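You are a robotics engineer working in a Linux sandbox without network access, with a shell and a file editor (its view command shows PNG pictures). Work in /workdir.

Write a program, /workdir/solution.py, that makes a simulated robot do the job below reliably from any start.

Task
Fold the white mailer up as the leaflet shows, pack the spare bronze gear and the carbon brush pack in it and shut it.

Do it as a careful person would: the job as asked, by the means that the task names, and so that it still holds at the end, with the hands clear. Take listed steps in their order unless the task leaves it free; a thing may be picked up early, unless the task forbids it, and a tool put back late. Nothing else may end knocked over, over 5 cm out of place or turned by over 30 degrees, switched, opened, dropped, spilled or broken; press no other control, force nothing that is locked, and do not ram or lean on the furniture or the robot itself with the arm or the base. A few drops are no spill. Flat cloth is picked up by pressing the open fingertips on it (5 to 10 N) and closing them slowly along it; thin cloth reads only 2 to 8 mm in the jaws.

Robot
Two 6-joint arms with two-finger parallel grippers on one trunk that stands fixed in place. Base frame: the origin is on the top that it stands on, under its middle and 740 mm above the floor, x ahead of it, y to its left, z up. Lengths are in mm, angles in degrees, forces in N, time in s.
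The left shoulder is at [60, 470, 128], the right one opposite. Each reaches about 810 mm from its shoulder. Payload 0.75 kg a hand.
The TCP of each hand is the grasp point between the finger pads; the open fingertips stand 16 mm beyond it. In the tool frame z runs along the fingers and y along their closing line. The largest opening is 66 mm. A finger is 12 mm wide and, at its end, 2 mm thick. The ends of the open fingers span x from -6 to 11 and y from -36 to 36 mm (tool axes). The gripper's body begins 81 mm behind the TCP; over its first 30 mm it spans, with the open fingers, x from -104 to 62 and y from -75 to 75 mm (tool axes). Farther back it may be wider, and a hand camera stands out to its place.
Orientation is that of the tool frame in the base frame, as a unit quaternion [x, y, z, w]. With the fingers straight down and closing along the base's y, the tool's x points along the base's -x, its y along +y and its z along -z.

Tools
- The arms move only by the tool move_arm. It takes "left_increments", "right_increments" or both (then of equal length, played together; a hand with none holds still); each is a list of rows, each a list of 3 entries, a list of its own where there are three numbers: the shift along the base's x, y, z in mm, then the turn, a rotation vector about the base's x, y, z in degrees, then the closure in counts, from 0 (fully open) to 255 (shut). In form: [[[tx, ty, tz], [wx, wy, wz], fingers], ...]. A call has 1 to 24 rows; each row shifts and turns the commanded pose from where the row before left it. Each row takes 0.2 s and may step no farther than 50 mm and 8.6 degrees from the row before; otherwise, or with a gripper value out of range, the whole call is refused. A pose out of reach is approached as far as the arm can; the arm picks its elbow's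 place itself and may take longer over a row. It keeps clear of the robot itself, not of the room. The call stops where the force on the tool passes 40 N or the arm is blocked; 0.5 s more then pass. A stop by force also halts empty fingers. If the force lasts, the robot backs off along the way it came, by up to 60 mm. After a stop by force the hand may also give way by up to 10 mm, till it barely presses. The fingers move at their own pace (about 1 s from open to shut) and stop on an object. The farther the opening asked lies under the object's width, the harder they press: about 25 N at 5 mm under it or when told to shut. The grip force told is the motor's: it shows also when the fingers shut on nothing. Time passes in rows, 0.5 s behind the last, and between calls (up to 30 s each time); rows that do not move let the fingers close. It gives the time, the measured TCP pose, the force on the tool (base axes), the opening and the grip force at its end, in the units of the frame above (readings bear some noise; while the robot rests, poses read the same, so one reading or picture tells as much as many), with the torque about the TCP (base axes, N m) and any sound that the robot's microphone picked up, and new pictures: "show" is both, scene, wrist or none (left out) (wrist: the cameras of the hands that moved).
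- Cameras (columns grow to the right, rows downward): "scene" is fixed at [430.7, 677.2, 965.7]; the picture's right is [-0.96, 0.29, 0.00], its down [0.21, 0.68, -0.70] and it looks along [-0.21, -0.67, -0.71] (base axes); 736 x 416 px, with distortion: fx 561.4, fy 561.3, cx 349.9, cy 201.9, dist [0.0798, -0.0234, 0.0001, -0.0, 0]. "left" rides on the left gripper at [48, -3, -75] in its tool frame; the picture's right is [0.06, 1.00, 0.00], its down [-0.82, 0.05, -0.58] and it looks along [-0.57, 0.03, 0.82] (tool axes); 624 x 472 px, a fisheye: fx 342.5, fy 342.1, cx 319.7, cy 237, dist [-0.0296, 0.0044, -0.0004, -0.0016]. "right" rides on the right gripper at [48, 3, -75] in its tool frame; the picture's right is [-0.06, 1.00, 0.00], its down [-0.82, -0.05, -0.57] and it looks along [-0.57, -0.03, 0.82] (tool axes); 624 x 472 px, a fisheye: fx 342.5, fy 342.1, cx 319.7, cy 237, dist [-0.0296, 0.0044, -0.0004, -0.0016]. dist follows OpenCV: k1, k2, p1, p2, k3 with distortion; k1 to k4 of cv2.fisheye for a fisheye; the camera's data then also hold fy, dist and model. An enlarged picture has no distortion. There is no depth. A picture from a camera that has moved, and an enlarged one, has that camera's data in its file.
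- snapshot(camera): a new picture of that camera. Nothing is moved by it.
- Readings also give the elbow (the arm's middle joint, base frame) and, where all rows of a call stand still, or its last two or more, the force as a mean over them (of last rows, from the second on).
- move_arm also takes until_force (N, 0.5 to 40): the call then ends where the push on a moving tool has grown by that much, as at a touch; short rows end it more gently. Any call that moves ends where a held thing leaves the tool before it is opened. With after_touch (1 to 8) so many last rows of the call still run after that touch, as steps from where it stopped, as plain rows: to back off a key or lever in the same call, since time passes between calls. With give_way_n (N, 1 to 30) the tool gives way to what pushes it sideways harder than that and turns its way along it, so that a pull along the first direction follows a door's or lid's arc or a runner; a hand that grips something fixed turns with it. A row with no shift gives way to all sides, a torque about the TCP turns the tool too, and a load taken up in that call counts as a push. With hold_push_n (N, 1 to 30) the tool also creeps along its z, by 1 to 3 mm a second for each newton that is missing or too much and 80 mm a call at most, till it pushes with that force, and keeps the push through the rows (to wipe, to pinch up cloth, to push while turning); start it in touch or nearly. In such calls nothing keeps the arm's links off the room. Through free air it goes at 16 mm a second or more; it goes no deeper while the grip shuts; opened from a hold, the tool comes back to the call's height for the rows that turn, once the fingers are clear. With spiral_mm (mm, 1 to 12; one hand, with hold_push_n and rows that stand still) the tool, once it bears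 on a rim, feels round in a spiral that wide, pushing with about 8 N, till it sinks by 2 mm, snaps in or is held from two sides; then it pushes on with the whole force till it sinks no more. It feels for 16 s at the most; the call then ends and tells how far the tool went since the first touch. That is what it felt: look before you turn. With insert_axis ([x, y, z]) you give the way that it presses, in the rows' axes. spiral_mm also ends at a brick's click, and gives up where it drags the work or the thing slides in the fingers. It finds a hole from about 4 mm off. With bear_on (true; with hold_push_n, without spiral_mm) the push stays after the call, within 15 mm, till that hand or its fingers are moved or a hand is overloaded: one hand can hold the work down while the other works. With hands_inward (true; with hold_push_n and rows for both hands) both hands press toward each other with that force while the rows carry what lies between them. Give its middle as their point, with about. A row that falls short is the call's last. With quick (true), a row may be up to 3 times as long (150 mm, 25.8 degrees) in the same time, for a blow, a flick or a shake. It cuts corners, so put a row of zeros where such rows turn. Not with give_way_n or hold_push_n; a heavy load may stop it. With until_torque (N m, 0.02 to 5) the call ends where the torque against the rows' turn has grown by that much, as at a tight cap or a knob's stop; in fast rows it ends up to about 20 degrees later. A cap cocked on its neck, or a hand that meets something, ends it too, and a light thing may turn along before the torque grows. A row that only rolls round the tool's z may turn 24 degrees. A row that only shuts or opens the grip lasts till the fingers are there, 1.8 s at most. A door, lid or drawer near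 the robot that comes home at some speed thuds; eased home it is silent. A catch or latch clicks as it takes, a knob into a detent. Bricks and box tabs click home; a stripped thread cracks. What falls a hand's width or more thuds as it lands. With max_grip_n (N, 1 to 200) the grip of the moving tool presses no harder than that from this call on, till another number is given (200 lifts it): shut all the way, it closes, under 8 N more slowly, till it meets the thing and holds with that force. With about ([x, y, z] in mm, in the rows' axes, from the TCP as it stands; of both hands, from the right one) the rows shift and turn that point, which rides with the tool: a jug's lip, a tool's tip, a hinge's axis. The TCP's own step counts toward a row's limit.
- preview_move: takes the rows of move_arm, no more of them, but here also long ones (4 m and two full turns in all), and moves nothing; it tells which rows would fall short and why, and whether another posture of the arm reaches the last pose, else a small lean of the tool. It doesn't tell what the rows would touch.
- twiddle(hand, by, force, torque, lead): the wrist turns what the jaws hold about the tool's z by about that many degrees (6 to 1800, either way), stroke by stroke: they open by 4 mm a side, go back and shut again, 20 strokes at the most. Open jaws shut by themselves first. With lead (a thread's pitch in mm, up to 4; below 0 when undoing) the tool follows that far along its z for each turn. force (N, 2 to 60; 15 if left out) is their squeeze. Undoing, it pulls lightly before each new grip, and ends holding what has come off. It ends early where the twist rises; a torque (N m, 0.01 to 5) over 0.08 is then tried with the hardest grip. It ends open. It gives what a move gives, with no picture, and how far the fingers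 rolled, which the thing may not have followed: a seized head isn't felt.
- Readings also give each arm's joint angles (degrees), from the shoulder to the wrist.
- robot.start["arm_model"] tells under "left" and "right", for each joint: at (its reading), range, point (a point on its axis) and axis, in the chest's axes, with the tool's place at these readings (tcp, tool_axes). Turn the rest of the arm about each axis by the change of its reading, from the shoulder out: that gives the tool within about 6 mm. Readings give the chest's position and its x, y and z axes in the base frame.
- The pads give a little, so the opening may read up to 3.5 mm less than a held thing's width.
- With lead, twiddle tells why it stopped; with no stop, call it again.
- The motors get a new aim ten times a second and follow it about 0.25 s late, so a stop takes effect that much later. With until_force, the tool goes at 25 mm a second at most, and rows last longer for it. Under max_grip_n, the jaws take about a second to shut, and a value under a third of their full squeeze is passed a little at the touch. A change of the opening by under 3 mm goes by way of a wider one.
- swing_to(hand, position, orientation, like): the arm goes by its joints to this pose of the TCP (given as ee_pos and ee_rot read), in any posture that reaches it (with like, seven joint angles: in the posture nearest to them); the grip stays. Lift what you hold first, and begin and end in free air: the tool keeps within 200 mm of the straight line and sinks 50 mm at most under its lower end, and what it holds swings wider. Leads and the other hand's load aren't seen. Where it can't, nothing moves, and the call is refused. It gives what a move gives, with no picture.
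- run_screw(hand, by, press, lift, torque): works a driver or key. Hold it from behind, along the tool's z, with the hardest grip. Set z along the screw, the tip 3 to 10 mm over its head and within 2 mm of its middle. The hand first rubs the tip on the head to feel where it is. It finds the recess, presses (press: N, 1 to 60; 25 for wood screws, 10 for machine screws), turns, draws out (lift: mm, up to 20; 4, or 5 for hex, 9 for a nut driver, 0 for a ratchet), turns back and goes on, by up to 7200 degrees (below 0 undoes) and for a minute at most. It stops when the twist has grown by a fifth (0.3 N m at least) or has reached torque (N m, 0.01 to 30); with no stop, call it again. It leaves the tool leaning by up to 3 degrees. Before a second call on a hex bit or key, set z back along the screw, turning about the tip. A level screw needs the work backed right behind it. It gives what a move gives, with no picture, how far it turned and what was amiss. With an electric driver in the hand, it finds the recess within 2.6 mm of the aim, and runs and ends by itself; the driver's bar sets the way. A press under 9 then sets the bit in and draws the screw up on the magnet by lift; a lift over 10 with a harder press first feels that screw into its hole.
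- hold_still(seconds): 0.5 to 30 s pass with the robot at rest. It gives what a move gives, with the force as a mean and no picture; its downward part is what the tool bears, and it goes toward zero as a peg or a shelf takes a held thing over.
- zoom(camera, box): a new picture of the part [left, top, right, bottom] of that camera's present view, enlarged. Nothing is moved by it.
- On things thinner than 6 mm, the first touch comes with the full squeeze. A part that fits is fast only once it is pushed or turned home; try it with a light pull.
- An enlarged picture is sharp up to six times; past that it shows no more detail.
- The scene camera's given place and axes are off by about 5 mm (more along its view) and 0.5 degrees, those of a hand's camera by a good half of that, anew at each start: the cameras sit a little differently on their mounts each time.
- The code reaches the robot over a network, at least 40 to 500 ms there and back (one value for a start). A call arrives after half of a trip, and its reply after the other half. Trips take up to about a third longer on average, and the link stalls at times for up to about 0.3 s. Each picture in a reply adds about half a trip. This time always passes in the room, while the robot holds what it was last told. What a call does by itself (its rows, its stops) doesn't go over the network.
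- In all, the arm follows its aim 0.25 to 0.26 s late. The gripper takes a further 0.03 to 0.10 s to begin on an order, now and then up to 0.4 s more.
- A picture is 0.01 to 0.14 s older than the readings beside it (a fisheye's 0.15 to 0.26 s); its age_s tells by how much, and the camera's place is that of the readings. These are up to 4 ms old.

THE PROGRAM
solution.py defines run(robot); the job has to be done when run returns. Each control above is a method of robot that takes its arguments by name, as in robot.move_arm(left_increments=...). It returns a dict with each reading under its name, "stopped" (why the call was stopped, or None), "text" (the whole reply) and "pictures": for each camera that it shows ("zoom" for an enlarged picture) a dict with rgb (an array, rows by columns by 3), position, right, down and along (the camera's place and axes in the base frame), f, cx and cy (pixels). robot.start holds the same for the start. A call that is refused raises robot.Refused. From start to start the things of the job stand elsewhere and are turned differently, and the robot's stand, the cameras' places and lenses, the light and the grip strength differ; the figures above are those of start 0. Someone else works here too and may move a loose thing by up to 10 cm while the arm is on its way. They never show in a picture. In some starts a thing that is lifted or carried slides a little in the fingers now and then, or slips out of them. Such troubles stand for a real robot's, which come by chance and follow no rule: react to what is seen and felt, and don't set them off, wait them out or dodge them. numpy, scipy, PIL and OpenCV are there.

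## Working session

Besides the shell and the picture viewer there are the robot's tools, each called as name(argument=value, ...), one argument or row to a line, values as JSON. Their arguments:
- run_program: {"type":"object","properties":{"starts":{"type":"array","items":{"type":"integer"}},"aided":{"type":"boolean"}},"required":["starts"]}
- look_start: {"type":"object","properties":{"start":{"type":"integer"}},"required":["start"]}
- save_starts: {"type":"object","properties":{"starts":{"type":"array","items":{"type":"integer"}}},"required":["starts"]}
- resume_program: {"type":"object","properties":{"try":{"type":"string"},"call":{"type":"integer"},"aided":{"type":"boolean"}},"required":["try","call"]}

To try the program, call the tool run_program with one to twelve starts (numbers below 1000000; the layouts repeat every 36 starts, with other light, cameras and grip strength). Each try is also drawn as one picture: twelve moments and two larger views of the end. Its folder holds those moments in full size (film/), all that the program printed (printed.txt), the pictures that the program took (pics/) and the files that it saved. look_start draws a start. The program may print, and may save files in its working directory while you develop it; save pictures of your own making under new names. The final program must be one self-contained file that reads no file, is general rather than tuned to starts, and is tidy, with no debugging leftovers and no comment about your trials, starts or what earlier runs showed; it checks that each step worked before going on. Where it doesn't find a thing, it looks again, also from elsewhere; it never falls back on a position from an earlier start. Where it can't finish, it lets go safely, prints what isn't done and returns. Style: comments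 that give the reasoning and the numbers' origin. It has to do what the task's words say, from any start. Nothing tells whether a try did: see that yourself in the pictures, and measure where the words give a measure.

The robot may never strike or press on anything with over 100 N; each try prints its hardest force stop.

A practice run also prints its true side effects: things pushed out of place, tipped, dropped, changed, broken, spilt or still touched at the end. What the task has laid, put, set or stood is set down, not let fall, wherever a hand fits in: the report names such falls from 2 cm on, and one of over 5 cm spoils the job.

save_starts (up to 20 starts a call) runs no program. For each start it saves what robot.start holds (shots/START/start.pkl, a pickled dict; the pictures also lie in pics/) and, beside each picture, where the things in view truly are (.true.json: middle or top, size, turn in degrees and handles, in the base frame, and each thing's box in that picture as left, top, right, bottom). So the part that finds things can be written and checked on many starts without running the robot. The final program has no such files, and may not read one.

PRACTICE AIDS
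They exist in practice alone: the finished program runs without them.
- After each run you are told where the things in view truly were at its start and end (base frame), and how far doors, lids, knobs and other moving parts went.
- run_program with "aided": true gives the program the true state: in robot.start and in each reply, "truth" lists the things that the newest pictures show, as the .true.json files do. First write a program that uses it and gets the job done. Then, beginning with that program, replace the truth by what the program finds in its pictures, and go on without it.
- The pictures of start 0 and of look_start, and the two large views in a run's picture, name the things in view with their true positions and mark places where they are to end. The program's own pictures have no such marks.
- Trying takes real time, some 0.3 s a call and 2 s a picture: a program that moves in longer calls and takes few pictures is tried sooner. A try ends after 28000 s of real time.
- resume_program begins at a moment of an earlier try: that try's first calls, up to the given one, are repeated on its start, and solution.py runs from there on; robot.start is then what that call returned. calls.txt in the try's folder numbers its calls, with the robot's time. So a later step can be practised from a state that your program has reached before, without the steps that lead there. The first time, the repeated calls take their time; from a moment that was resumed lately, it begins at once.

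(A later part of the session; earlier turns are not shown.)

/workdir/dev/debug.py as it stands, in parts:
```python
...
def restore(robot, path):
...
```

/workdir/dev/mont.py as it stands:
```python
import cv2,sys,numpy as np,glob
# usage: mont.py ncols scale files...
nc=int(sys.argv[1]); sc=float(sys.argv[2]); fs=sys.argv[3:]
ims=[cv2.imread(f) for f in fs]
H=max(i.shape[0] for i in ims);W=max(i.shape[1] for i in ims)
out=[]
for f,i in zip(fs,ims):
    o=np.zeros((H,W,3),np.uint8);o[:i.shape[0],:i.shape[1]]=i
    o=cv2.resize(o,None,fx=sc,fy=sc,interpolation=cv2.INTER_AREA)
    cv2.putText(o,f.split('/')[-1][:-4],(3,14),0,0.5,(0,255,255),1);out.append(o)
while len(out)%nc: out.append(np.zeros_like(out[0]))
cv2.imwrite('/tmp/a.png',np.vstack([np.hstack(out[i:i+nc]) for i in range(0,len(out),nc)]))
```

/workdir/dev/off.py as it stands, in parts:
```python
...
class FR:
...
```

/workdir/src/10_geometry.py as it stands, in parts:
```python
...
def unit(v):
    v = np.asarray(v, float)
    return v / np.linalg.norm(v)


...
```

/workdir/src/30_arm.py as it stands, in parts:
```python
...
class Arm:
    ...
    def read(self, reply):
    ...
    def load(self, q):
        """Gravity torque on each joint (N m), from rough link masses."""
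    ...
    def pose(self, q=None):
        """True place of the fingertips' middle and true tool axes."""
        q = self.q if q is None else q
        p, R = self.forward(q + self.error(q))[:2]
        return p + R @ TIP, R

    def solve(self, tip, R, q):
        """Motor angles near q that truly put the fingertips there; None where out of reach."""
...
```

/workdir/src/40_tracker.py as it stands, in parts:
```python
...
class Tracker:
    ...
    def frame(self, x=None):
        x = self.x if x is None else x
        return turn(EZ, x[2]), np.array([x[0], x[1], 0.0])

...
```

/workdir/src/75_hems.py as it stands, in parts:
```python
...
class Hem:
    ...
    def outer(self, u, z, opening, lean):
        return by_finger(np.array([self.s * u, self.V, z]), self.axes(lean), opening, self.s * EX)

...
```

```bash
cd /workdir; for d in runs/075_start* runs/076_start*; do echo "=== $d"; grep -h "checkpoint \(front_wall\|back_wall\|right_ears\|left_ears\|gr\) " $d/log.txt | cut -c14-170; awk '/checkpoint left_ears/{f=1} f' $d/log.txt | grep -m2 " L\[" | cut -c1-200 | tail -1; done
```

```text
=== runs/075_start73
 front_wall call 79 138s M(263,-7) y88 front=76 fe-=-12 fe+=-12
 back_wall call 132 254s M(309,9) y93 back=146 front=76 be-=-7 fe-=-12 w-=11 be+=-7 fe+=-12
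 right_ears call 157 314s M(227,6) y91 back=70 front=62 be-=86 fe-=89 w-=11 be+=-7 fe+=-12
 left_ears call 174 368s M(227,6) y91 back=70 front=54 be-=86 fe-=89 w-=11 be+=83 fe+=89
 gr call 194 428s M(227,6) y91 back=80 front=82 be-=97 fe-=98 w-=11 o-=91 t-=15 be+=82 fe+=75
#177 397s/824 L[59.2  7.3 43.3] e[ 2.1 -1.3 -1.5] F[ 0 -2 25] w10.9 | front=82 fe+=78 back=80 be+=85
=== runs/075_start74
 front_wall call 98 162s M(264,-1) y88 front=75 fe-=-10 fe+=-10
 back_wall call 159 288s M(314,14) y93 back=146 front=75 be-=-7 fe-=-10 w-=11 be+=-7 fe+=-10
 right_ears call 184 346s M(227,9) y90 back=69 front=62 be-=86 fe-=89 w-=11 be+=-7 fe+=-10
 left_ears call 201 399s M(226,8) y90 back=69 front=58 be-=86 fe-=88 w-=11 be+=83 fe+=89
 gr call 221 457s M(226,8) y89 back=84 front=82 be-=89 fe-=89 w-=11 o-=90 t-=16 be+=85 fe+=75
#204 427s/868 L[59.4  6.6 42.5] e[ 2.2 -2.  -2.3] F[-1 -2 25] w10.4 | front=82 fe+=78 be+=87 back=83
=== runs/075_start75
 front_wall call 97 161s M(315,-27) y89 front=76 fe-=-8 fe+=-8
 back_wall call 158 288s M(304,6) y92 back=146 front=75 be-=-7 fe-=-8 w-=12 be+=-7 fe+=-8
 right_ears call 183 348s M(221,4) y91 back=69 front=64 be-=85 fe-=88 w-=12 be+=-7 fe+=-8
 left_ears call 200 400s M(221,3) y91 back=71 front=54 be-=85 fe-=88 w-=12 be+=82 fe+=89
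 gr call 220 459s M(222,5) y91 back=64 front=93 be-=89 fe-=89 w-=12 o-=89 t-=17 be+=71 fe+=78
#203 428s/835 L[58.5 16.3 39.9] e[ 1.3  7.7 -4.9] F[-2  1 23] w12.2 | front=93 fe+=78 back=66 be+=78
=== runs/075_start78
 front_wall call 90 149s M(265,1) y89 front=76 fe-=-11 fe+=-11
 back_wall call 143 263s M(304,8) y92 back=146 front=76 be-=-7 fe-=-11 w-=12 be+=-7 fe+=-11 flap=-7
 right_ears call 168 322s M(222,7) y89 back=68 front=65 be-=85 fe-=88 w-=11 be+=-7 fe+=-11 flap=-7
 left_ears call 185 376s M(223,8) y89 back=70 front=56 be-=85 fe-=88 w-=11 be+=83 fe+=89 flap=-7
 gr call 205 434s M(224,8) y88 back=62 front=93 be-=89 fe-=89 i-=4 w-=11 o-=89 t-=14 be+=74 fe+=76 flap=-7
#188 404s/785 L[59.  15.4 38.4] e[ 1.9  6.8 -6.3] F[-2  1 23] w11.6 | M(224,7,2) y88 t0 front=93 fe+=77 back=65 be+=78
=== runs/075_start79
 front_wall call 90 149s M(212,0) y90 front=76 fe-=-11 fe+=-11
 back_wall call 144 265s M(276,11) y92 back=146 front=75 be-=-8 fe-=-11 w-=11 be+=-8 fe+=-11
 right_ears call 169 322s M(223,9) y90 back=68 front=63 be-=86 fe-=89 w-=11 be+=-8 fe+=-11
 left_ears call 186 375s M(223,9) y90 back=70 front=57 be-=86 fe-=89 w-=11 be+=82 fe+=89
 gr call 206 433s M(223,8) y89 back=85 front=81 be-=90 fe-=90 i-=6 w-=11 o-=90 t-=10 be+=84 fe+=78
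#189 402s/814 L[59.5  7.  42.5] e[ 2.4 -1.5 -2.3] F[ 2  1 26] w10.5 | fe+=79 be+=86 front=82 back=84
=== runs/075_start83
 front_wall call 91 162s M(315,-28) y88 front=76 fe-=-10 fe+=-10
 back_wall call 144 278s M(307,8) y93 back=146 front=75 be-=-8 fe-=-10 w-=12 be+=-8 fe+=-10
 right_ears call 169 338s M(218,4) y90 back=70 front=60 be-=86 fe-=89 w-=12 be+=-8 fe+=-10
 left_ears call 186 389s M(218,4) y90 back=71 front=55 be-=86 fe-=89 w-=12 be+=85 fe+=89
 gr call 206 447s M(218,4) y90 back=83 front=86 be-=90 fe-=90 w-=12 o-=90 t-=15 be+=82 fe+=73
#189 415s/797 L[58.4  8.1 43.2] e[ 1.2 -0.5 -1.5] F[-2 -3 27] w10.9 | front=86 fe+=77 back=82 be+=86
=== runs/075_start86
 front_wall call 78 146s M(218,1) y88 front=77 fe-=-10 fe+=-10
 back_wall call 132 274s M(282,12) y92 back=145 front=76 be-=-7 fe-=-10 w-=11 be+=-7 fe+=-10
 right_ears call 157 339s M(219,9) y91 back=71 front=62 be-=87 fe-=90 w-=11 be+=-7 fe+=-10
 left_ears call 174 395s M(219,9) y90 back=70 front=57 be-=87 fe-=90 w-=11 be+=84 fe+=90
 gr call 194 458s M(219,9) y90 back=85 front=87 be-=90 fe-=90 w-=11 o-=90 t-=16 be+=84 fe+=78
#177 424s/869 L[59.1  7.5 42. ] e[ 2.  -1.  -2.8] F[ 0  0 25] w10.8 | M(219,9,2) y90 t1 front=87 fe+=80 o+=1 back=85 be+=86
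=== runs/075_start87
 front_wall call 98 182s M(266,-12) y89 front=77 fe-=-13 fe+=-13
 back_wall call 151 306s M(307,9) y94 back=146 front=77 be-=-8 fe-=-13 w-=11 be+=-8 fe+=-13
 right_ears call 176 371s M(214,5) y90 back=69 front=64 be-=86 fe-=90 w-=11 be+=-8 fe+=-13
 left_ears call 193 427s M(215,6) y90 back=73 front=60 be-=86 fe-=90 w-=11 be+=84 fe+=90
 gr call 213 491s M(215,5) y90 back=81 front=85 be-=90 fe-=90 i-=4 w-=11 o-=90 t-=12 be+=82 fe+=78
#196 457s/845 L[57.3  8.6 44. ] e[ 0.2  0.1 -0.8] F[ 0 -1 29] w11.0 | front=85 fe+=81 back=80 be+=85
=== runs/076_start108
 front_wall call 78 126s M(261,-18) y89 front=75 fe-=-9 fe+=-9
 back_wall call 131 235s M(305,5) y93 back=146 front=74 be-=-7 fe-=-9 w-=11 be+=-7 fe+=-9 flap=-3
 right_ears call 156 288s M(211,4) y90 back=68 front=63 be-=86 fe-=88 w-=11 be+=-7 fe+=-9 flap=-3
 left_ears call 173 337s M(211,4) y90 back=70 front=58 be-=86 fe-=88 w-=11 be+=83 fe+=89 flap=-3
 gr call 193 391s M(216,20) y93 back=93 front=78 be-=89 fe-=88 i-=13 w-=77 o-=72 t-=21 be+=120 fe+=82 flap=-3
#176 362s/704 L[60.1  7.7 44.4] e[ 3.1 -0.8 -1.6] F[ 4  2 27] w16.3 | M(211,4,1) y90 t0 back=93 fe+=82 be+=98 front=77
=== runs/076_start113
 front_wall call 102 187s M(266,-4) y88 front=76 fe-=-10 fe+=-10
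 back_wall call 155 305s M(309,8) y92 back=146 front=76 be-=-8 fe-=-10 w-=10 be+=-8 fe+=-10
 right_ears call 180 365s M(224,7) y90 back=69 front=65 be-=86 fe-=89 w-=10 be+=-8 fe+=-9
 left_ears call 197 417s M(224,7) y90 back=71 front=58 be-=86 fe-=89 w-=10 be+=86 fe+=90
 gr call 217 474s M(228,24) y93 back=93 front=78 be-=88 fe-=89 i-=11 w-=72 o-=68 t-=26 be+=123 fe+=79
#200 442s/826 L[60.3  8.  45.7] e[ 3.2 -0.5 -0.4] F[ 1  2 27] w16.2 | M(224,7,1) y90 t0 front=75 fe+=84 back=93 be+=100
=== runs/076_start116
 front_wall call 71 113s M(216,1) y89 front=76 fe-=-13 fe+=-13
 back_wall call 133 236s M(280,8) y92 back=145 front=75 be-=-6 fe-=-12 w-=12 be+=-6 fe+=-12
 right_ears call 158 288s M(222,6) y90 back=68 front=57 be-=85 fe-=90 w-=12 be+=-6 fe+=-9
 left_ears call 175 338s M(222,6) y90 back=68 front=59 be-=85 fe-=90 w-=12 be+=84 fe+=89
 gr call 195 390s M(224,19) y92 back=93 front=77 be-=89 fe-=90 i-=6 w-=80 o-=74 t-=24 be+=118 fe+=84
#178 361s/722 L[60.3  6.1 45.1] e[ 3.2 -2.5 -0.9] F[ 1  0 26] w14.4 | fe+=83 be+=99 front=76 back=93
=== runs/076_start117
 front_wall call 84 150s M(318,-27) y91 
 front_wall call 95 170s M(318,-27) y91 
=== runs/076_start120
 front_wall call 95 166s M(263,-13) y88 front=76 fe-=-11 fe+=-11
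 back_wall call 156 296s M(311,7) y93 back=80 front=76 be-=-7 fe-=-11 w-=11 be+=-7 fe+=-11
 right_ears call 181 356s M(225,3) y90 back=70 front=62 be-=87 fe-=89 w-=11 be+=-7 fe+=-11
 left_ears call 198 408s M(225,3) y90 back=69 front=55 be-=87 fe-=89 w-=11 be+=82 fe+=90
 gr call 218 462s M(231,19) y93 back=93 front=77 be-=88 fe-=89 i-=9 w-=71 o-=68 t-=26 be+=117 fe+=88
#201 431s/794 L[59.4  8.2 43.7] e[ 2.4 -0.4 -2.4] F[ 0  0 25] w13.9 | fe+=82 front=80 be+=96 back=93
=== runs/076_start121
 front_wall call 74 117s M(311,-24) y88 front=75 fe-=-7 fe+=-7
 back_wall call 135 237s M(317,7) y93 back=145 front=74 be-=-6 fe-=-7 w-=12 be+=-6 fe+=-7
 right_ears call 160 293s M(228,7) y90 back=69 front=56 be-=84 fe-=89 w-=12 be+=-6 fe+=-7
 left_ears call 177 338s M(228,7) y90 back=70 front=58 be-=84 fe-=89 w-=12 be+=82 fe+=90
 gr call 197 391s M(232,23) y92 back=93 front=77 be-=89 fe-=89 i-=7 w-=79 o-=72 t-=27 be+=120 fe+=87
#180 362s/707 L[59.4  6.8 44.6] e[ 2.3 -1.7 -1.5] F[ 3  2 28] w16.1 | be+=95 fe+=82 back=93 front=75
=== runs/076_start75
 front_wall call 79 134s M(314,-27) y90 front=76 fe-=-11 fe+=-11
 back_wall call 140 258s M(304,9) y93 back=145 front=76 be-=-7 fe-=-11 w-=12 be+=-7 fe+=-11
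 right_ears call 165 315s M(221,4) y91 back=68 front=64 be-=86 fe-=88 w-=11 be+=-7 fe+=-11
 left_ears call 182 363s M(221,4) y91 back=69 front=54 be-=86 fe-=88 w-=11 be+=82 fe+=89
 gr call 202 419s M(228,8) y94 back=88 front=84 be-=88 fe-=88 w-=89 o-=82 t-=21 be+=94 fe+=92
#185 389s/736 L[57.9  9.  44.6] e[ 0.8  0.4 -1.4] F[ 1  1 28] w14.4 | front=85 fe+=81 back=88 be+=90 lid=0
=== runs/076_start78
 front_wall call 90 149s M(264,0) y89 front=76 fe-=-11 fe+=-11
 back_wall call 143 259s M(302,9) y91 back=145 front=75 be-=-6 fe-=-11 w-=12 be+=-6 fe+=-11 flap=-8
 right_ears call 168 314s M(221,7) y89 back=69 front=63 be-=84 fe-=88 w-=12 be+=-6 fe+=-11 flap=-8
 left_ears call 185 361s M(222,7) y89 back=69 front=58 be-=84 fe-=88 w-=12 be+=82 fe+=89 flap=-8
 gr call 205 416s M(223,14) y90 back=88 front=79 be-=89 fe-=88 i-=5 w-=11 o-=83 t-=17 be+=100 fe+=94 flap=-8
#188 386s/751 L[60.2  8.3 42.8] e[ 3.1 -0.2 -3.3] F[ 2  4 26] w14.6 | front=79 fe+=81 back=88 be+=90
```

```bash
cd /workdir; diff bak/src_074/70_walls.py src/70_walls.py | sed -n '/on_ears/,$p' | head -60; grep -v "^   doubt" runs/077_start87/log.txt | cut -c1-220 | head -40
```

```text
<     rig.move(step=4, touch=HANDS, **{hand: [on_ears(hand, *walls, 0, 3)]
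<                                      + [on_ears(hand, *(walls + t * (92 - walls)), 0, 6) for t in np.linspace(0, 1, 6)]
---
>     rig.move(step=4, touch=HANDS, **{hand: [on_ears(hand, *np.maximum(walls, level), 0, push) for level, push in
>                                             zip(np.linspace(walls.min(), 92, 9), np.linspace(4, 10, 9))]
197c220
<     rig.tracker.expect(3, front=90, back=90)
---
>     rig.tracker.expect(3, front=86, back=86)
198a222,223
>     if abs(rig.lag(hand)[1]) > 5:
>         raise Trouble('a finger has slipped off its ear')
#358 813s/1280 L[88.4  9.5 81.1] e[-0.6 -2.5  0.6] F[3 3 3] w55.1 R[ -6.   81.4 122.1] e[-1.   0.8  0.4] F[2 0 4] | M(222,3,1) y86 t0 front=85 fe+=89 o+=90 t+=84 t-=95 back=85 i+=95 be+=89 w+=96 flap=68 w-=104
#359 816s/1284 L[80.6 13.9 64. ] e[ 1.6  1.9 -2.5] F[ 0  2 26] w55.1 | 
== checkpoint p call 359 816s M(222,3) y86 back=85 front=85 be-=89 fe-=89 i-=84 w-=104 o-=90 t-=95 be+=90 fe+=90 i+=95 w+=96 o+=90 t+=85 flap=68
#360 820s/1296 R[ -3.6 -17.8 114.8] e[1.4 1.  1.9] F[-15   4  -1] w54.3 | back=91 lid=39 flap=70
#361 see zoom | 
#362 823s/1305 R[ -5.  -16.9 103.8] e[-0.  -7.4  2.1] F[-12   6   0] w35.3 | lid=43 flap=109
#363 see zoom | 
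== checkpoint q call 363 823s M(222,3) y86 back=91 front=85 be-=89 fe-=89 i-=84 w-=103 o-=90 t-=95 lid=43 be+=90 fe+=90 i+=95 w+=96 o+=90 t+=85 flap=109
#364 827s/1316 R[ -5.8 -28.3  77. ] e[-0.8 -7.4  1.6] F[-15   8   1] w35.3 | fe-=89 lid=64 flap=110
#365 see zoom | 
== checkpoint r call 365 827s M(222,3) y86 back=91 front=85 be-=89 fe-=89 i-=84 w-=103 o-=90 t-=95 lid=64 be+=90 fe+=90 i+=95 w+=96 o+=90 t+=85 flap=110
#366 830s/1324 R[ -3.1 -30.9  77.1] e[1.9 1.4 3.6] F[ 18 -11   3] w54.7 | lid=60 flap=92
#367 832s/1329 R[ -2.6 -27.1  94.9] e[ 2.4 14.6 18.6] F[ 2  1 18] | M(223,3,1) y86 t0 o+=90 lid=45 flap=85
#368 see zoom | M(223,3,1) y87 t0 fe+=90 be+=90
== checkpoint s call 368 832s M(223,3) y87 back=91 front=84 be-=89 fe-=89 i-=84 w-=103 o-=90 t-=95 lid=44 be+=90 fe+=90 i+=94 w+=96 o+=90 t+=85 flap=85
   ! stopped in row 5 (right hand): the force on the tool passed its limit at 48 N (the readings are from after the stop); the commanded pose is now the measured one
#369 834s/1336 R[ -1.6 -19.9 108.3] e[0. 0. 0.] F[-2  2  2] | M(224,3,1) y87 t0 lid=34 flap=87
Traceback (most recent call last):
  File "solution.py", line 1978, in run
    try: f(robot)
         ~^^^^^^^
  File "solution.py", line 1990, in part
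    shut_lid(rig); look_in(rig, LID); checkpoint(rig, 'endlid')
    ~~~~~~~~^^^^^
  File "solution.py", line 1735, in shut_lid
    rig.move(step=8, right=[on_lid(angles, 0, 66, -5, above) for above in (3, 25, 70)])
    ~~~~~~~~^^^^^^^^^^^^^^^^^^^^^^^^^^^^^^^^^^^^^^^^^^^^^^^^^^^^^^^^^^^^^^^^^^^^^^^^^^^
  File "solution.py", line 799, in move
    self.play(plan, at, touch, options)
    ~~~~~~~~~^^^^^^^^^^^^^^^^^^^^^^^^^^
  File "solution.py", line 823, in play
    raise Trouble(why or 'a pose was out of reach')
<run_path>.Trouble: stopped in row 5 (right hand): the force on the tool passed its limit at 48 N (the readings are from after the stop); the commanded pose is now the measured one
```

```bash
cd /workdir; ls runs/077_start87/pics | head -20; python3 dev/mont.py 2 0.7 $(ls runs/077_start87/pics/*zoom.png | tail -4); for d in runs/075_start75 runs/075_start78; do grep -h "checkpoint right_side" $d/log.txt | cut -c14-170; done; awk '/checkpoint p call/{f=1} f' runs/076_start78/log.txt | grep -v "^   doubt" | cut -c1-200 | head -22; sed -n 1,60p dev/debug.py | cut -c1-200
```

```text
407_zoom.json
407_zoom.png
412_zoom.json
412_zoom.png
414_zoom.json
414_zoom.png
416_zoom.json
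416_zoom.png
419_zoom.json
419_zoom.png
 right_side_wall call 245 498s M(224,15) y92 back=63 front=73 be-=85 fe-=88 w-=12 o-=48 t-=57 be+=67 fe+=82
 right_side_wall call 265 548s M(225,28) y93 back=64 front=76 be-=85 fe-=88 i-=32 w-=12 o-=50 t-=57 be+=67 fe+=83
 right_side_wall call 230 473s M(226,12) y88 back=60 front=72 be-=85 fe-=88 i-=3 w-=11 o-=49 t-=62 be+=68 fe+=83 flap=-7
 right_side_wall call 249 520s M(243,15) y90 back=60 front=74 be-=85 fe-=88 i-=3 w-=11 o-=50 t-=62 be+=64 fe+=85 flap=-7
== checkpoint p call 349 690s M(221,14) y86 back=85 front=85 be-=89 fe-=89 i-=85 w-=103 o-=90 t-=94 be+=89 fe+=89 i+=84 w+=95 o+=90 t+=95 flap=65
#350 694s/1342 R[ -5.2 -18.5 111.1] e[-0.2 -1.6  1.4] F[-14   3  -2] w51.2 | M(223,14,1) y87 t0 back=91 lid=39 flap=82
#351 see zoom | 
#352 698s/1352 R[ -5.5 -14.6 103.6] e[-0.5 -6.2  2. ] F[-3  1  4] w38.4 | flap=113
#353 see zoom | lid=41 flap=116
== checkpoint q call 353 698s M(223,14) y87 back=91 front=85 be-=89 fe-=89 i-=85 w-=103 o-=90 t-=94 lid=41 be+=89 fe+=89 i+=84 w+=95 o+=90 t+=96 flap=116
#354 701s/1363 R[ -6.2 -26.5  78.4] e[-1.2 -6.8  3.1] F[-15  10   1] w35.7 | M(222,14,1) y86 t0 lid=61 flap=114
#355 see zoom | 
== checkpoint r call 355 701s M(222,14) y86 back=91 front=85 be-=89 fe-=89 i-=85 w-=103 o-=90 t-=94 lid=61 be+=89 fe+=89 i+=84 w+=95 o+=90 t+=96 flap=114
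#356 703s/1370 R[ -4.3 -32.   76.5] e[ 0.7 -0.8  3. ] F[ 19 -12   4] w55.2 | flap=92
#357 705s/1374 R[ -2.4 -29.4  94.5] e[ 2.6 11.2 18.2] F[ 0  0 14] | M(224,16,1) y88 t0 lid=44 flap=86
#358 see zoom | 
== checkpoint s call 358 705s M(224,16) y88 back=91 front=85 be-=89 fe-=89 i-=85 w-=103 o-=90 t-=94 lid=44 be+=89 fe+=89 i+=84 w+=95 o+=90 t+=96 flap=86
#359 708s/1386 R[ -4.3 -41.5 144.9] e[ 0.7  3.  11.2] F[-9  3 -5] | M(228,18,1) y91 t0 lid=32 flap=66
#360 711s/1393 R[-151.   -21.3  129.8] e[-1.  -1.3 -0.2] F[ 9 -6  1] | 
#361 712s/1397 L[77.5 13.6 90.5] e[-1.5  1.6 -1. ] F[ 1  1 -9] w54.7 | M(228,18,2) y91 t0 w+=99 lid=27
#362 715s/1401 L[150.5 -20.2  95.3] e[ 0.5 -0.2  0.3] F[ 6  8 -2] | i-=86 w+=95
#363 717s/1402 L[160.6 -19.8  95.7] e[0.6 0.2 0.7] F[-8 -8 -1] R[-158.8  -19.3   93.9] e[ 1.2  0.7 -1.1] F[0 0 5] | 
#366 match left 114/197 BAD (230.4,17.3) y91.1 sd[3.1 3.1] front=85~0 back=86~0 lid=96~7 flap=20~7 fe+=90~0 be+=89~0 o+=89~0 t+=86~0 i+=93~0 w+=19~7 fe-=89~0 be-=89~0 o-=89~0 t-=86~0 i-=93~0 w-=90~7 |
#366 match right 96/168 BAD (230.7,17.1) y90.4 sd[3.1 3.1] front=85~0 back=86~0 lid=98~7 flap=22~7 fe+=89~0 be+=89~0 o+=89~0 t+=86~0 i+=93~0 w+=20~7 fe-=89~0 be-=89~0 o-=89~0 t-=86~0 i-=93~0 w-=90~7 |
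   search scene 70.0 [244.   28.   86.8]
#367 match scene 110/158 ok (237.3,19.8) y84.8 sd[0.8 1.1] front=85~0 back=86~0 lid=92~1 flap=88~3 fe+=89~0 be+=89~0 o+=89~0 t+=86~0 i+=93~0 w+=90~3 fe-=90~0 be-=89~0 o-=89~0 t-=86~0 i-=93~0 w-=90~3 |


# ---------------------------------------------------------------- DEV harness
import pickle, os, traceback, time
T0 = time.time()
np.set_printoptions(precision=1, suppress=True, linewidth=170)
DBG = dict(calls=0, truth={}, fresh=set(), n=0)
def log(*a):
    with open('log.txt', 'a') as f: print(*a, file=f)
SHORT = {'front wall': 'front', 'back wall': 'back', 'lid': 'lid', 'tuck flap': 'flap'}
for _k, _s in (('right', '+'), ('left', '-')):
    SHORT.update({_k + ' front ear': 'front ear' + _s, _k + ' back ear': 'back ear' + _s, _k + ' outer wall': 'outer' + _s,
                  _k + ' wall top': 'top' + _s, _k + ' inner wall': 'inner' + _s, _k + ' lid wing': 'wing' + _s})
def abbr(n): return n.replace('front ear', 'fe').replace('back ear', 'be').replace('outer', 'o').replace('inner', 'i').replace('top', 't').replace('wing', 'w')
def debug_call(rig, tool):
    DBG['calls'] += 1; DBG['clock'] = rig.reply.get('clock', DBG.get('clock'))
    DBG['fresh'] = set()
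    for t in rig.reply.get('truth', []):
        DBG['truth'][t['name']] = t; DBG['fresh'].add(t['name'])
    for l in rig.reply['text'].split('\n'):
        if not l.startswith(('clock', 'left_', 'right_', 'chest', 'left joints', 'right joints', 'stops so far')) and 'times; it has' not in l and l.strip() not in ('', 'taken') and not l.startswith('
            log('   !', l[:200])
def truth_line():
    o = []
    for n in DBG['truth']:
        t = DBG['truth'][n]
        if n not in DBG['fresh']: continue
        if n == 'white mailer':
            m = f"M({t['centre'][0]:.0f},{t['centre'][1]:.0f},{t['centre'][2]:.0f}) y{t['yaw']:.0f} t{t['tilt']}"
            if m != DBG.get('m'): DBG['m'] = m; o.insert(0, m)
        elif 'now' in t and abs(t['now'] - DBG.setdefault('told', {}).get(n, 0)) > .9: DBG['told'][n] = t['now']; o.append(f"{abbr(SHORT[n[13:]])}={t['now']:.0f}")
    return ' '.join(o)
def debug_move(rig, paths):
    M, c = rig.tracker.frame(); o = f"#{DBG['calls']} {DBG['clock']:.0f}s/{time.time() - T0:.0f}"
    for h in paths:
        a = rig.arms[h]
        o += f" {h[0].upper()}{rig.local(h)[0]} e{M.T @ (a.pose()[0] - rig.goal[h].tip)} F{np.round(M.T @ a.force).astype(int)}" + (f" w{a.width}" if 0.3 < a.width < 65 else '') + (f' q{np.degrees(a.q
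    log(o, '|', truth_line())
    with open('rec.pkl', 'ab') as f:
        pickle.dump({h: (a.q, a.command, a.force, a.side, DBG['calls']) for h, a in rig.arms.items() if h in paths}, f)
def debug_match(tr, cam, source, agree, in_view, good, x):
    sd = np.sqrt(np.diag(tr.P))
    log(f"#{DBG['calls']} match {source} {agree}/{in_view} {'ok' if good else 'BAD'} ({x[0]:.1f},{x[1]:.1f}) y{np.degrees(x[2]):.1f} sd{sd[:2]}",
        ' '.join(f'{abbr(n)}={a:.0f}~{s:.0f}' for n, a, s in zip(HINGES, x[CREASES], sd[CREASES]) if abs(a) > 3), '|', truth_line())
    im = cv2.resize(cam.rgb[:, :, ::-1], None, fx=1, fy=1)
    px = tr.linearise(cam, source, np.r_[x, np.zeros(6)] if source != 'scene' else x)[0]
    for p in px: cv2.circle(im, (int(p[0] * 16), int(p[1] * 16)), 14, (0, 0, 255), -1, cv2.LINE_AA, 4)
    cv2.imwrite(f"m{DBG['calls']:03d}_{source}.jpg", im)
def debug_picture(rig, cam, source):
    if source != 'scene': np.save(f"q{DBG['calls']:03d}.npy", cam.q)
def debug_state(rig):
    pickle.dump(rig.tracker.state(), open(f"x{DBG['calls']:03d}.pkl", 'wb'))
def checkpoint(rig, name):
    if len(name) > 3: see(rig, 'zoom', w=130)
    r, rep = rig.robot, rig.reply; rig.robot = rig.reply = None
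    st = dict(rig.__dict__); st['arms'] = {h: a.__dict__ for h, a in rig.arms.items()}; st['goal'] = {h: (g.tip, g.R, g.grip, g.force) for h, g in rig.goal.items()}; st['tracker'] = {k: v for k, v in 
    pickle.dump((st, DBG), open(f'ck_{name}.pkl', 'wb')); rig.robot, rig.reply = r, rep
    T = DBG['truth']; m = T.get('white mailer')
    state = ' '.join(f"{abbr(SHORT[n[13:]])}={t['now']:.0f}" for n, t in sorted(T.items()) if abs(t.get('now', 0)) > 2.5)
    log(f"== checkpoint {name} call {DBG['calls']} {DBG['clock']:.0f}s", f"M({m['centre'][0]:.0f},{m['centre'][1]:.0f}) y{m['yaw']:.0f}" if m else '', state)
```

View /tmp/a.png

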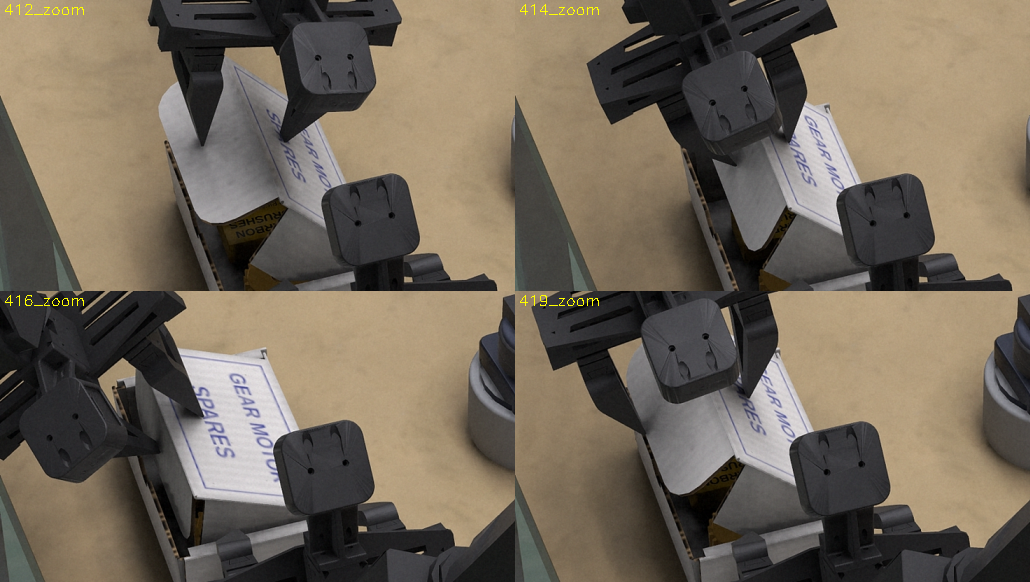

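```bash
cd /workdir; cat > /tmp/q.py <<'E'
import pickle,sys,numpy as np
np.set_printoptions(precision=1,suppress=True,linewidth=170)
f=open(sys.argv[1]+'/rec.pkl','rb')
while 1:
    try: d=pickle.load(f)
    except EOFError: break
    for h,(q,c,F,side,n) in d.items():
        if n>=int(sys.argv[2]) and n<=int(sys.argv[3]): print(n,h,np.degrees(q),c[0],side)
E
python3 /tmp/q.py runs/077_start87 358 370; sed -n '/^class Arm/,$p' src/30_arm.py; tail -12 runs/077_start87/calls.txt | cut -c1-300; grep -v "^   doubt" runs/071_start32/log.txt | tail -22 | cut -c1-170
```

```text
358 left [  44.5    7.5  141.9  120.5   54.7 -150.8] [236.8 100.5 107.4] [-1.  1. -1.  1.  1. -1.]
358 right [79.9 24.7 72.2  0.  84.6 -5.5] [142.3  -3.5 141. ] [ 1.  1.  1. -1. -1.  1.]
359 left [  46.6   10.5  141.2  123.    53.8 -153. ] [223.2 103.9  60. ] [ 1.  1.  1. -1. -1. -1.]
360 right [ 73.2  26.9  71.2 -11.   80.2 -10.3] [241.7  -8.7 134. ] [-1.  1. -1.  1.  1. -1.]
362 right [ 61.4  34.5  60.6  17.2  92.1 -24.1] [239.2  -5.4 129. ] [-1.  1. -1.  1.  1. -1.]
364 right [ 53.3  46.7  50.8  35.2 103.1 -30.2] [258.1  -5.6 104.6] [-1.  1. -1.  1.  1. -1.]
366 right [ 57.   41.6  55.4  24.8  96.1 -29.2] [262.9  -6.6 113.6] [ 1. -1.  1. -1. -1.  1.]
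367 right [ 62.6  33.3  63.6  12.   86.9 -24. ] [266.9  -8.5 112.6] [ 1. -1.  1. -1. -1.  1.]
369 right [ 67.   28.3  68.9   3.6  81.2 -19.8] [243.5  -7.1 126.9] [0. 0. 0. 0. 0. 0.]
class Arm:
    """Kinematics of one arm, with what is known of its errors and of its commanded pose."""

    def __init__(self, start, hand):
        model = start['arm_model'][hand]
        chest = np.array(start['chest position'], float)
        self.hand = hand
        self.at = np.radians(np.array(model['at'])[JOINTS])
        self.limits = np.radians(np.array(model['range'])[JOINTS])
        self.points = np.array(model['point'])[JOINTS] + chest
        self.axes = np.array([unit(a) for a in np.array(model['axis'])[JOINTS]])
        self.tcp = np.array(model['tcp']) + chest
        self.tool = Rotation.from_matrix(np.array(model['tool_axes']).T).as_matrix()
        self.calibration = ARM_MEAN.copy()
        self.read(start)
        self.command = self.forward(self.q + SAG * self.load(self.q))[:2]
        self.aim = self.q.copy()            # joint angles last asked for
        self.side = np.zeros(6)             # which edge of its dead band each joint stands on
        self.grip = self.trimmed = self.miss = 0

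    def read(self, reply):
        # The pose is told more finely than the joint angles, so the angles are refined from it.
        q = np.radians(np.array(reply[self.hand + '_joint angles'])[JOINTS])
        p = np.array(reply[self.hand + '_ee_pos'], float)
        R = Rotation.from_quat(reply[self.hand + '_ee_rot']).as_matrix()
        p0, R0, J = self.forward(q)[:3]
        J = J * np.array([1, 1, 1, 150, 150, 150])[:, None]
        self.q = q + np.linalg.solve(J.T @ J + 2500 * np.eye(6), J.T @ np.r_[p - p0, 150 * log_rot(R @ R0.T)])
        self.reading = (p, R)
        self.width = reply[self.hand + '_width']
        self.force = np.array(reply[self.hand + '_force'], float)

    def forward(self, q):
        """TCP, tool axes, Jacobian, joint axes and joint points at these angles."""
        R, t, axes, points = np.eye(3), np.zeros(3), np.empty((6, 3)), np.empty((6, 3))
        for i in range(6):
            axes[i], points[i] = R @ self.axes[i], R @ self.points[i] + t
            R = R @ turn(self.axes[i], q[i] - self.at[i])
            t = points[i] - R @ self.points[i]
        p = R @ self.tcp + t
        return p, R @ self.tool, np.vstack([np.cross(axes, p - points).T, axes.T]), axes, points

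    def load(self, q):
        """Gravity torque on each joint (N m), from rough link masses."""
        p, R, _, axes, at = self.forward(q)
        mass = np.array([0, 0.8, 0.32, 0.41, 0.12, 0.6])
        centre = np.array([at[0], .3 * at[1] + .7 * at[2], .5 * (at[2] + at[3]), .3 * at[3] + .7 * at[4], at[5],
                           p + R @ [-15, 0, -85]])
        beyond = np.cumsum(mass[::-1])[::-1]
        lever = np.cumsum((mass[:, None] * centre)[::-1], 0)[::-1] - beyond[:, None] * at
        return -9.81e-3 * (lever[:, 1] * axes[:, 0] - lever[:, 0] * axes[:, 1])

    def error(self, q, calibration=None):
        """True joint angles less the motors' readings."""
        c = self.calibration if calibration is None else calibration
        return c[:6] + np.r_[0, c[6:10], 0] * self.load(q)

    def pose(self, q=None):
        """True place of the fingertips' middle and true tool axes."""
        q = self.q if q is None else q
        p, R = self.forward(q + self.error(q))[:2]
        return p + R @ TIP, R

    def solve(self, tip, R, q):
        """Motor angles near q that truly put the fingertips there; None where out of reach."""
        p, error = tip - R @ TIP, self.error(q)
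        q = q.copy()
        for i in range(40):
            p0, R0, J = self.forward(q + error)[:3]
            J = J * np.array([1, 1, 1, 200, 200, 200])[:, None]
            miss = np.r_[p - p0, 200 * log_rot(R @ R0.T)]
            if i > 1 and np.abs(miss).max() < 0.05:
                inside = np.all(q > self.limits[:, 0] + .02) and np.all(q < self.limits[:, 1] - .02)
                return q if inside else None
            step = np.linalg.solve(J.T @ J + 4 * np.eye(6), J.T @ miss)
            q += step * min(1.0, 0.3 / (np.abs(step).max() + 1e-12))
            if i % 4 == 0:
                error = self.error(q)
        return None

    def posture(self, tip, R, wrist):
        """Motor angles for a pose with the wrist bent down (+1) or up (-1), whatever the present ones."""
        toward = tip - 200 * R[:, 2] - self.points[0]
        for roll in (0, 1.5, -1.5):
            for twist in (0, 1.5, -1.5):
                q = self.solve(tip, R, np.array([np.arctan2(toward[1], toward[0]), .2, 2, roll, wrist, twist]))
                if q is not None and q[4] * wrist > 0:
                    return q
        return None

    def give(self, q, force):
        """How far the joints must be sent beyond q for the fingertips to push with that force."""
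        _, R, J = self.forward(q)[:3]
        return (J[:3] + np.cross(J[3:].T, R @ TIP).T).T @ force * 1e-3 / STIFFNESS

    def lead(self, q):
        load = self.load(q)
        return (DEAD_BAND + BAND_GROWTH * np.abs(load)) * self.side + SAG * load

    def row(self, q, grip):
        """The row of move_arm that brings the motors to q: the command leads by the dead band and the sag."""
        self.side = np.clip(self.side + (q - self.aim) / np.radians(0.08), -1, 1)
        self.aim, self.grip = q, grip
        p, R = self.forward(q + self.lead(q))[:2]
        shift, twist = p - self.command[0], np.degrees(log_rot(R @ self.command[1].T))
        share = min(1.0, 49.5 / (np.linalg.norm(shift) + 1e-9), 8.5 / (np.linalg.norm(twist) + 1e-9))
        self.command = (self.command[0] + share * shift, exp_rot(share * np.radians(twist)) @ self.command[1])
        return [(share * shift).tolist(), (share * twist).tolist(), int(round(grip))]

    def restart(self, hanging):
        """After a stop. A hand that rests on nothing has sagged below its new command by the time it is read."""
        self.command = self.forward(self.q + SAG * self.load(self.q))[:2] if hanging else self.reading
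        self.aim, self.side, self.trimmed = self.q.copy(), np.zeros(6), 0

    def trim(self, gain):
        """In free air the readings tell where the command lies; it is never told."""
        p, R = self.forward(self.q + self.lead(self.q))[:2]
        p0, R0 = self.command
        miss, self.miss = self.miss, p - p0
        if self.trimmed > 2 and np.linalg.norm(self.miss) > 5 and np.linalg.norm(self.miss - miss) > 3:
            return                          # it has met something, unless the same miss comes again
        self.trimmed += 1
        self.command = (p0 + gain * (p - p0), exp_rot(gain * log_rot(R @ R0.T)) @ R0)
        self.aim = self.q.copy()
358 813.1 s move_arm
359 815.7 s move_arm
360 819.7 s move_arm
361 820.1 s zoom
362 823.3 s move_arm
363 823.7 s zoom
364 826.8 s move_arm
365 827.3 s zoom
366 829.5 s move_arm
367 831.5 s move_arm
368 831.9 s zoom
369 833.9 s move_arm
{'front': np.float64(85.47561539862377), 'back': np.float64(88.08593274362943), 'lid': np.float64(-6.53239906488246), 'flap': np.float64(68.00000000000001), 'front ear+':
#290 525s/158 L[89.3 11.  80. ] e[ 0.3 -1.  -0.5] F[2 3 4] w55.0 R[ -4.7  82.  120.2] e[ 0.3  0.2 -0.4] F[1 1 4] | M(215,7,1) y90 t0 front=86 t-=95 back=86 fe+=89 o+=90 b
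#291 527s/162 L[81.6 12.8 62.1] e[ 2.6  0.8 -4.4] F[ 3  2 22] w55.0 | t+=90 i+=90
== checkpoint p call 291
#292 531s/175 R[ -3.4 -18.9 112.6] e[ 1.6  1.4 -0.4] F[-13   4  -2] w54.1 | M(216,7,1) y90 t0 back=91 lid=42 flap=67
#293 see zoom | 
#294 534s/185 R[ -5.3 -18.2 102.7] e[-0.3 -7.3  0.9] F[ 0 -3  5] w34.9 | o+=90 lid=46 flap=107
#295 see zoom | 
== checkpoint q call 295
#296 537s/194 R[ -5.7 -29.1  76. ] e[-0.7 -6.8  0.5] F[-16  10   1] w34.9 | fe-=89 lid=67 flap=108
#297 see zoom | 
== checkpoint r call 297
#298 540s/206 R[ -3.3 -41.9  61.3] e[1.7 5.  0.8] F[ 3  0 14] | front=84 lid=92 flap=88
#299 see zoom | 
== checkpoint s call 299
#300 543s/214 R[ -3.7 -44.3 134.3] e[1.3 2.7 0.5] F[ 3 -1 -6] | 
#301 545s/222 R[-150.2  -22.4  129.1] e[-0.2 -2.4 -0.9] F[ 9 -6  1] | o-=90
#302 547s/225 L[78.8 12.4 91.9] e[-0.2  0.4  0.4] F[ 1  0 -8] w55.0 | M(216,6,1) y91 t0 o+=90
#303 550s/228 L[149.9 -19.   94.2] e[-0.1  1.  -0.8] F[ 6  6 -2] | be-=89 i-=85
#305 see zoom | 
== checkpoint z call 305
```

```bash
cd /workdir; ls runs/077_start87 runs/077_start87/film; grep -n "def shut_lid" -A26 bak/src_071/80_lid.py | tail -14 | cut -c1-200; python3 dev/mont.py 2 0.8 $(ls runs/077_start87/film/* | tail -4)
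```

```text
runs/077_start87:
calls.txt
ck_p.pkl
ck_q.pkl
ck_r.pkl
ck_s.pkl
film
film.png
log.txt
pics
printed.txt
rec.pkl
solution.py

runs/077_start87/film:
00_0s.png
01_37s.png
02_74s.png
03_100s.png
04_139s.png
05_177s.png
06_248s.png
07_319s.png
08_472s.png
09_585s.png
10_764s.png
11_834s.png
106-    rig.move(step=5, touch=HANDS, right=[astride_lid(angles, 45, f) for f in (80, 96, 114)])
107-    see(rig, 'zoom', w=110, at=(0, 0, 80))  # DEV
108-    checkpoint(rig, 'q')  # DEV
109-    if 0 < A("tuck flap") < 95 and DBG["fresh"]: return  # DEV
110-    rig.move(step=4, touch=HANDS, right=[astride_lid(angles, r, 114) for r in (38, 32, 27, 23)])
111-    see(rig, 'zoom', w=110)  # DEV
112-    checkpoint(rig, 'r')  # DEV
113-    rig.move(step=6, touch=HANDS, right=[on_lid(angles, *place) for place in
114-                                         ((22, 55, 25, 0, 1), (18, 66, 8, 0, 2), (10, 66, 0, 0, 2), (0, 66, -5, 0, 3), (-3, 66, -5, 0, 4))])
115-    see(rig, 'zoom', w=110)  # DEV
116-    checkpoint(rig, 's')  # DEV
117-    rig.move(step=8, right=[on_lid(angles, 0, 66, -5, above) for above in (3, 25, 70)])
118-    rig.move(right=Aim((-150, -20, 130), leaning('right', 25, 0, 45)))
119-    withdraw(rig, 'left')
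```

View /tmp/a.png

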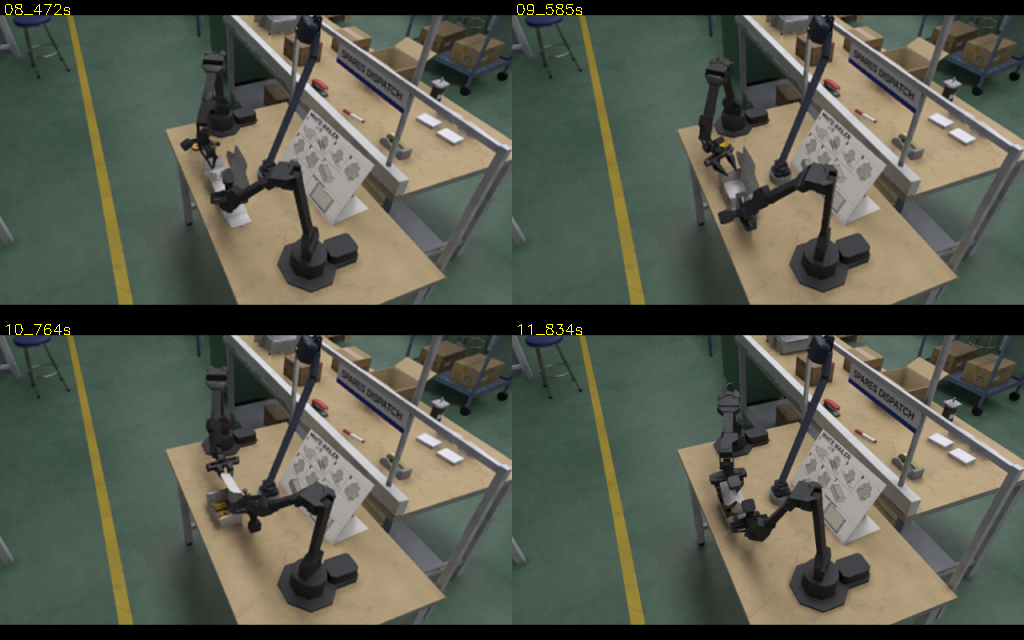

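```bash
cd /workdir; cat dev/clear.py | head -60; cat > /tmp/t.py <<'E'
for f in ('off','clear'): exec(open(f'/workdir/dev/{f}.py').read())
import json
d='/workdir/runs/077_start87/'
rig=restore(FR(15),d+'ck_s.pkl')
Q={}
f=open(d+'rec.pkl','rb')
while 1:
    try: r=pickle.load(f)
    except EOFError: break
    for h,(q,c,F,side,n) in r.items(): Q[h,n]=q
A=np.zeros((3,3));b=np.zeros(3);rays=[]
for pic,n,px in ((412,360,(330,58)),(414,362,(152,138)),(416,364,(60,147)),(419,367,(165,69))):
    j=json.load(open(d+f'pics/{pic}_zoom.json'))
    px=np.array(px)/.7
    ray=unit(np.array(j['along'])+np.array(j['right'])*(px[0]-j['cx'])/j['f']+np.array(j['down'])*(px[1]-j['cy'])/j['f'])
    tip,R=rig.arms['right'].pose(Q['right',n])
    o=R.T@(np.array(j['position'])-tip); r=R.T@ray
    P=np.eye(3)-np.outer(r,r);A+=P;b+=P@o;rays.append((o,r))
x=np.linalg.solve(A,b);print('from tip',x,[np.linalg.norm(np.cross(x-o,r)).round(1) for o,r in rays])
M,c=rig.tracker.frame()
for h,n in (('left',359),('right',364),('right',366),('right',367),('right',369)):
    tip,R=rig.arms[h].pose(Q[h,n]);print(h,n,M.T@(tip+R@x-c))
E
python3 /tmp/t.py
```

```text
# exec after off.py: check(rig,hand,[(aim,angles)...]) prints joint angles and the nearest panel per hand part
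from scipy.spatial import cKDTree
def boxpts(lo,hi,d=7):
    g=[np.linspace(a,b,max(2,int((b-a)/d)+1)) for a,b in zip(lo,hi)]
    P=np.stack(np.meshgrid(*g),-1).reshape(-1,3); return P[((P==lo)|(P==hi)).any(1)]
def finger(w,s):
    P=[]
    for b in np.r_[0:20:2.5,20:80:5]:
        yi=w/2+.087*b; yo=w/2+np.interp(b,[0,50,80],[1.5,21,25]); x0,x1=np.interp(b,[0,65],[-3,-25]),np.interp(b,[0,65],[8,30])
        P+=[(x,s*y,14.5-b) for x in np.linspace(x0,x1,4) for y in (yi,yo)]
    return np.array(P)
BODY=dict(rail=boxpts((-20,-76,-102),(20,76,-72)),cam=boxpts((35,-15,-95),(62,15,-70)),d405=boxpts((-110,-22,-130),(-55,22,-85)),wrist=boxpts((-35,-35,-215),(35,35,-102),12))
def cloud(arm,q,w):
    tip,R=arm.pose(q); p=tip-R@TIP
    parts={k:p+v@R.T for k,v in dict(BODY,fp=finger(w,1),fm=finger(w,-1)).items()}
    return parts
def paneldist(P,name,pose):
    R,t=pose; L=(P-t)@R; out=PANELS[name][3].astype(np.float32); dz=np.abs(L[:,2]-1.5)-1.5
    best=99
    for i in np.where(dz<8)[0]:
        d=-cv2.pointPolygonTest(out,(float(L[i,0]),float(L[i,1])),True)
        best=min(best,np.hypot(max(d,0),max(dz[i],0)) if (d>0 or dz[i]>0) else max(d,dz[i]))
    return best

def check(rig,hand,items,other=None,fing=True):
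    arm=rig.arms[hand]; M,o=rig.tracker.frame(); q=arm.aim.copy(); last=rig.goal[hand]
    for aim,ang in items:
        a=aim.moved(M,o)
        for t in np.linspace(0,1,12)[1:]:
            b=last.toward(a,t); q2=arm.solve(b.tip,b.R,q)
            if q2 is None: print('UNREACHABLE',np.round(aim.tip),np.degrees(q)); return
            q=q2
        last=a; C=cloud(arm,q,66*(1-(aim.grip or 0)/255)); out=[]
        poses={k:(M@R,M@t+o) for k,(R,t) in panel_poses(dict(rig.tracker.angles(),**ang)).items()}
        for k,P in C.items():
            if k[0]=='f': 
                if not fing: continue
                P=P[np.linalg.norm(P-a.tip,axis=1)>18]
            d,n=min((paneldist(P,n,poses[n]),abbr(n)) for n in PANELS)
            if P[:,2].min()<min(d,25): d,n=P[:,2].min(),'table'
            if d<(25 if n=='table' else 12): out.append(f'{k}-{n} {d:.0f}')
            m=(np.hypot(P[:,0],P[:,1])-np.where(P[:,2]<70,45,25)).min()
            if m<25: out.append(f'{k}-mast {m:.0f}')
        if other is not None:
            oa=rig.arms[OTHER[hand]]; g=other.moved(M,o); D=cloud(oa,oa.posture(g.tip,g.R,1),66*(1-(other.grip or 0)/255))
            d=cKDTree(np.vstack(list(D.values()))).query(np.vstack(list(C.values())))[0].min()
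            if d<30: out.append(f'HANDS {d:.0f}')
        print({abbr(k):round(v) for k,v in ang.items()},np.round(aim.tip).astype(int),np.degrees(q).astype(int),', '.join(out))
from tip [-132.2  -11.7 -142.2] [np.float64(7.8), np.float64(25.4), np.float64(13.1), np.float64(7.4)]
left 359 [164.5  25.  239.2]
right 364 [ 123.7 -126.2  184.1]
right 366 [ 128.1 -100.8  202.5]
right 367 [125.8 -61.1 237. ]
right 369 [123.  -27.8 257.6]
```

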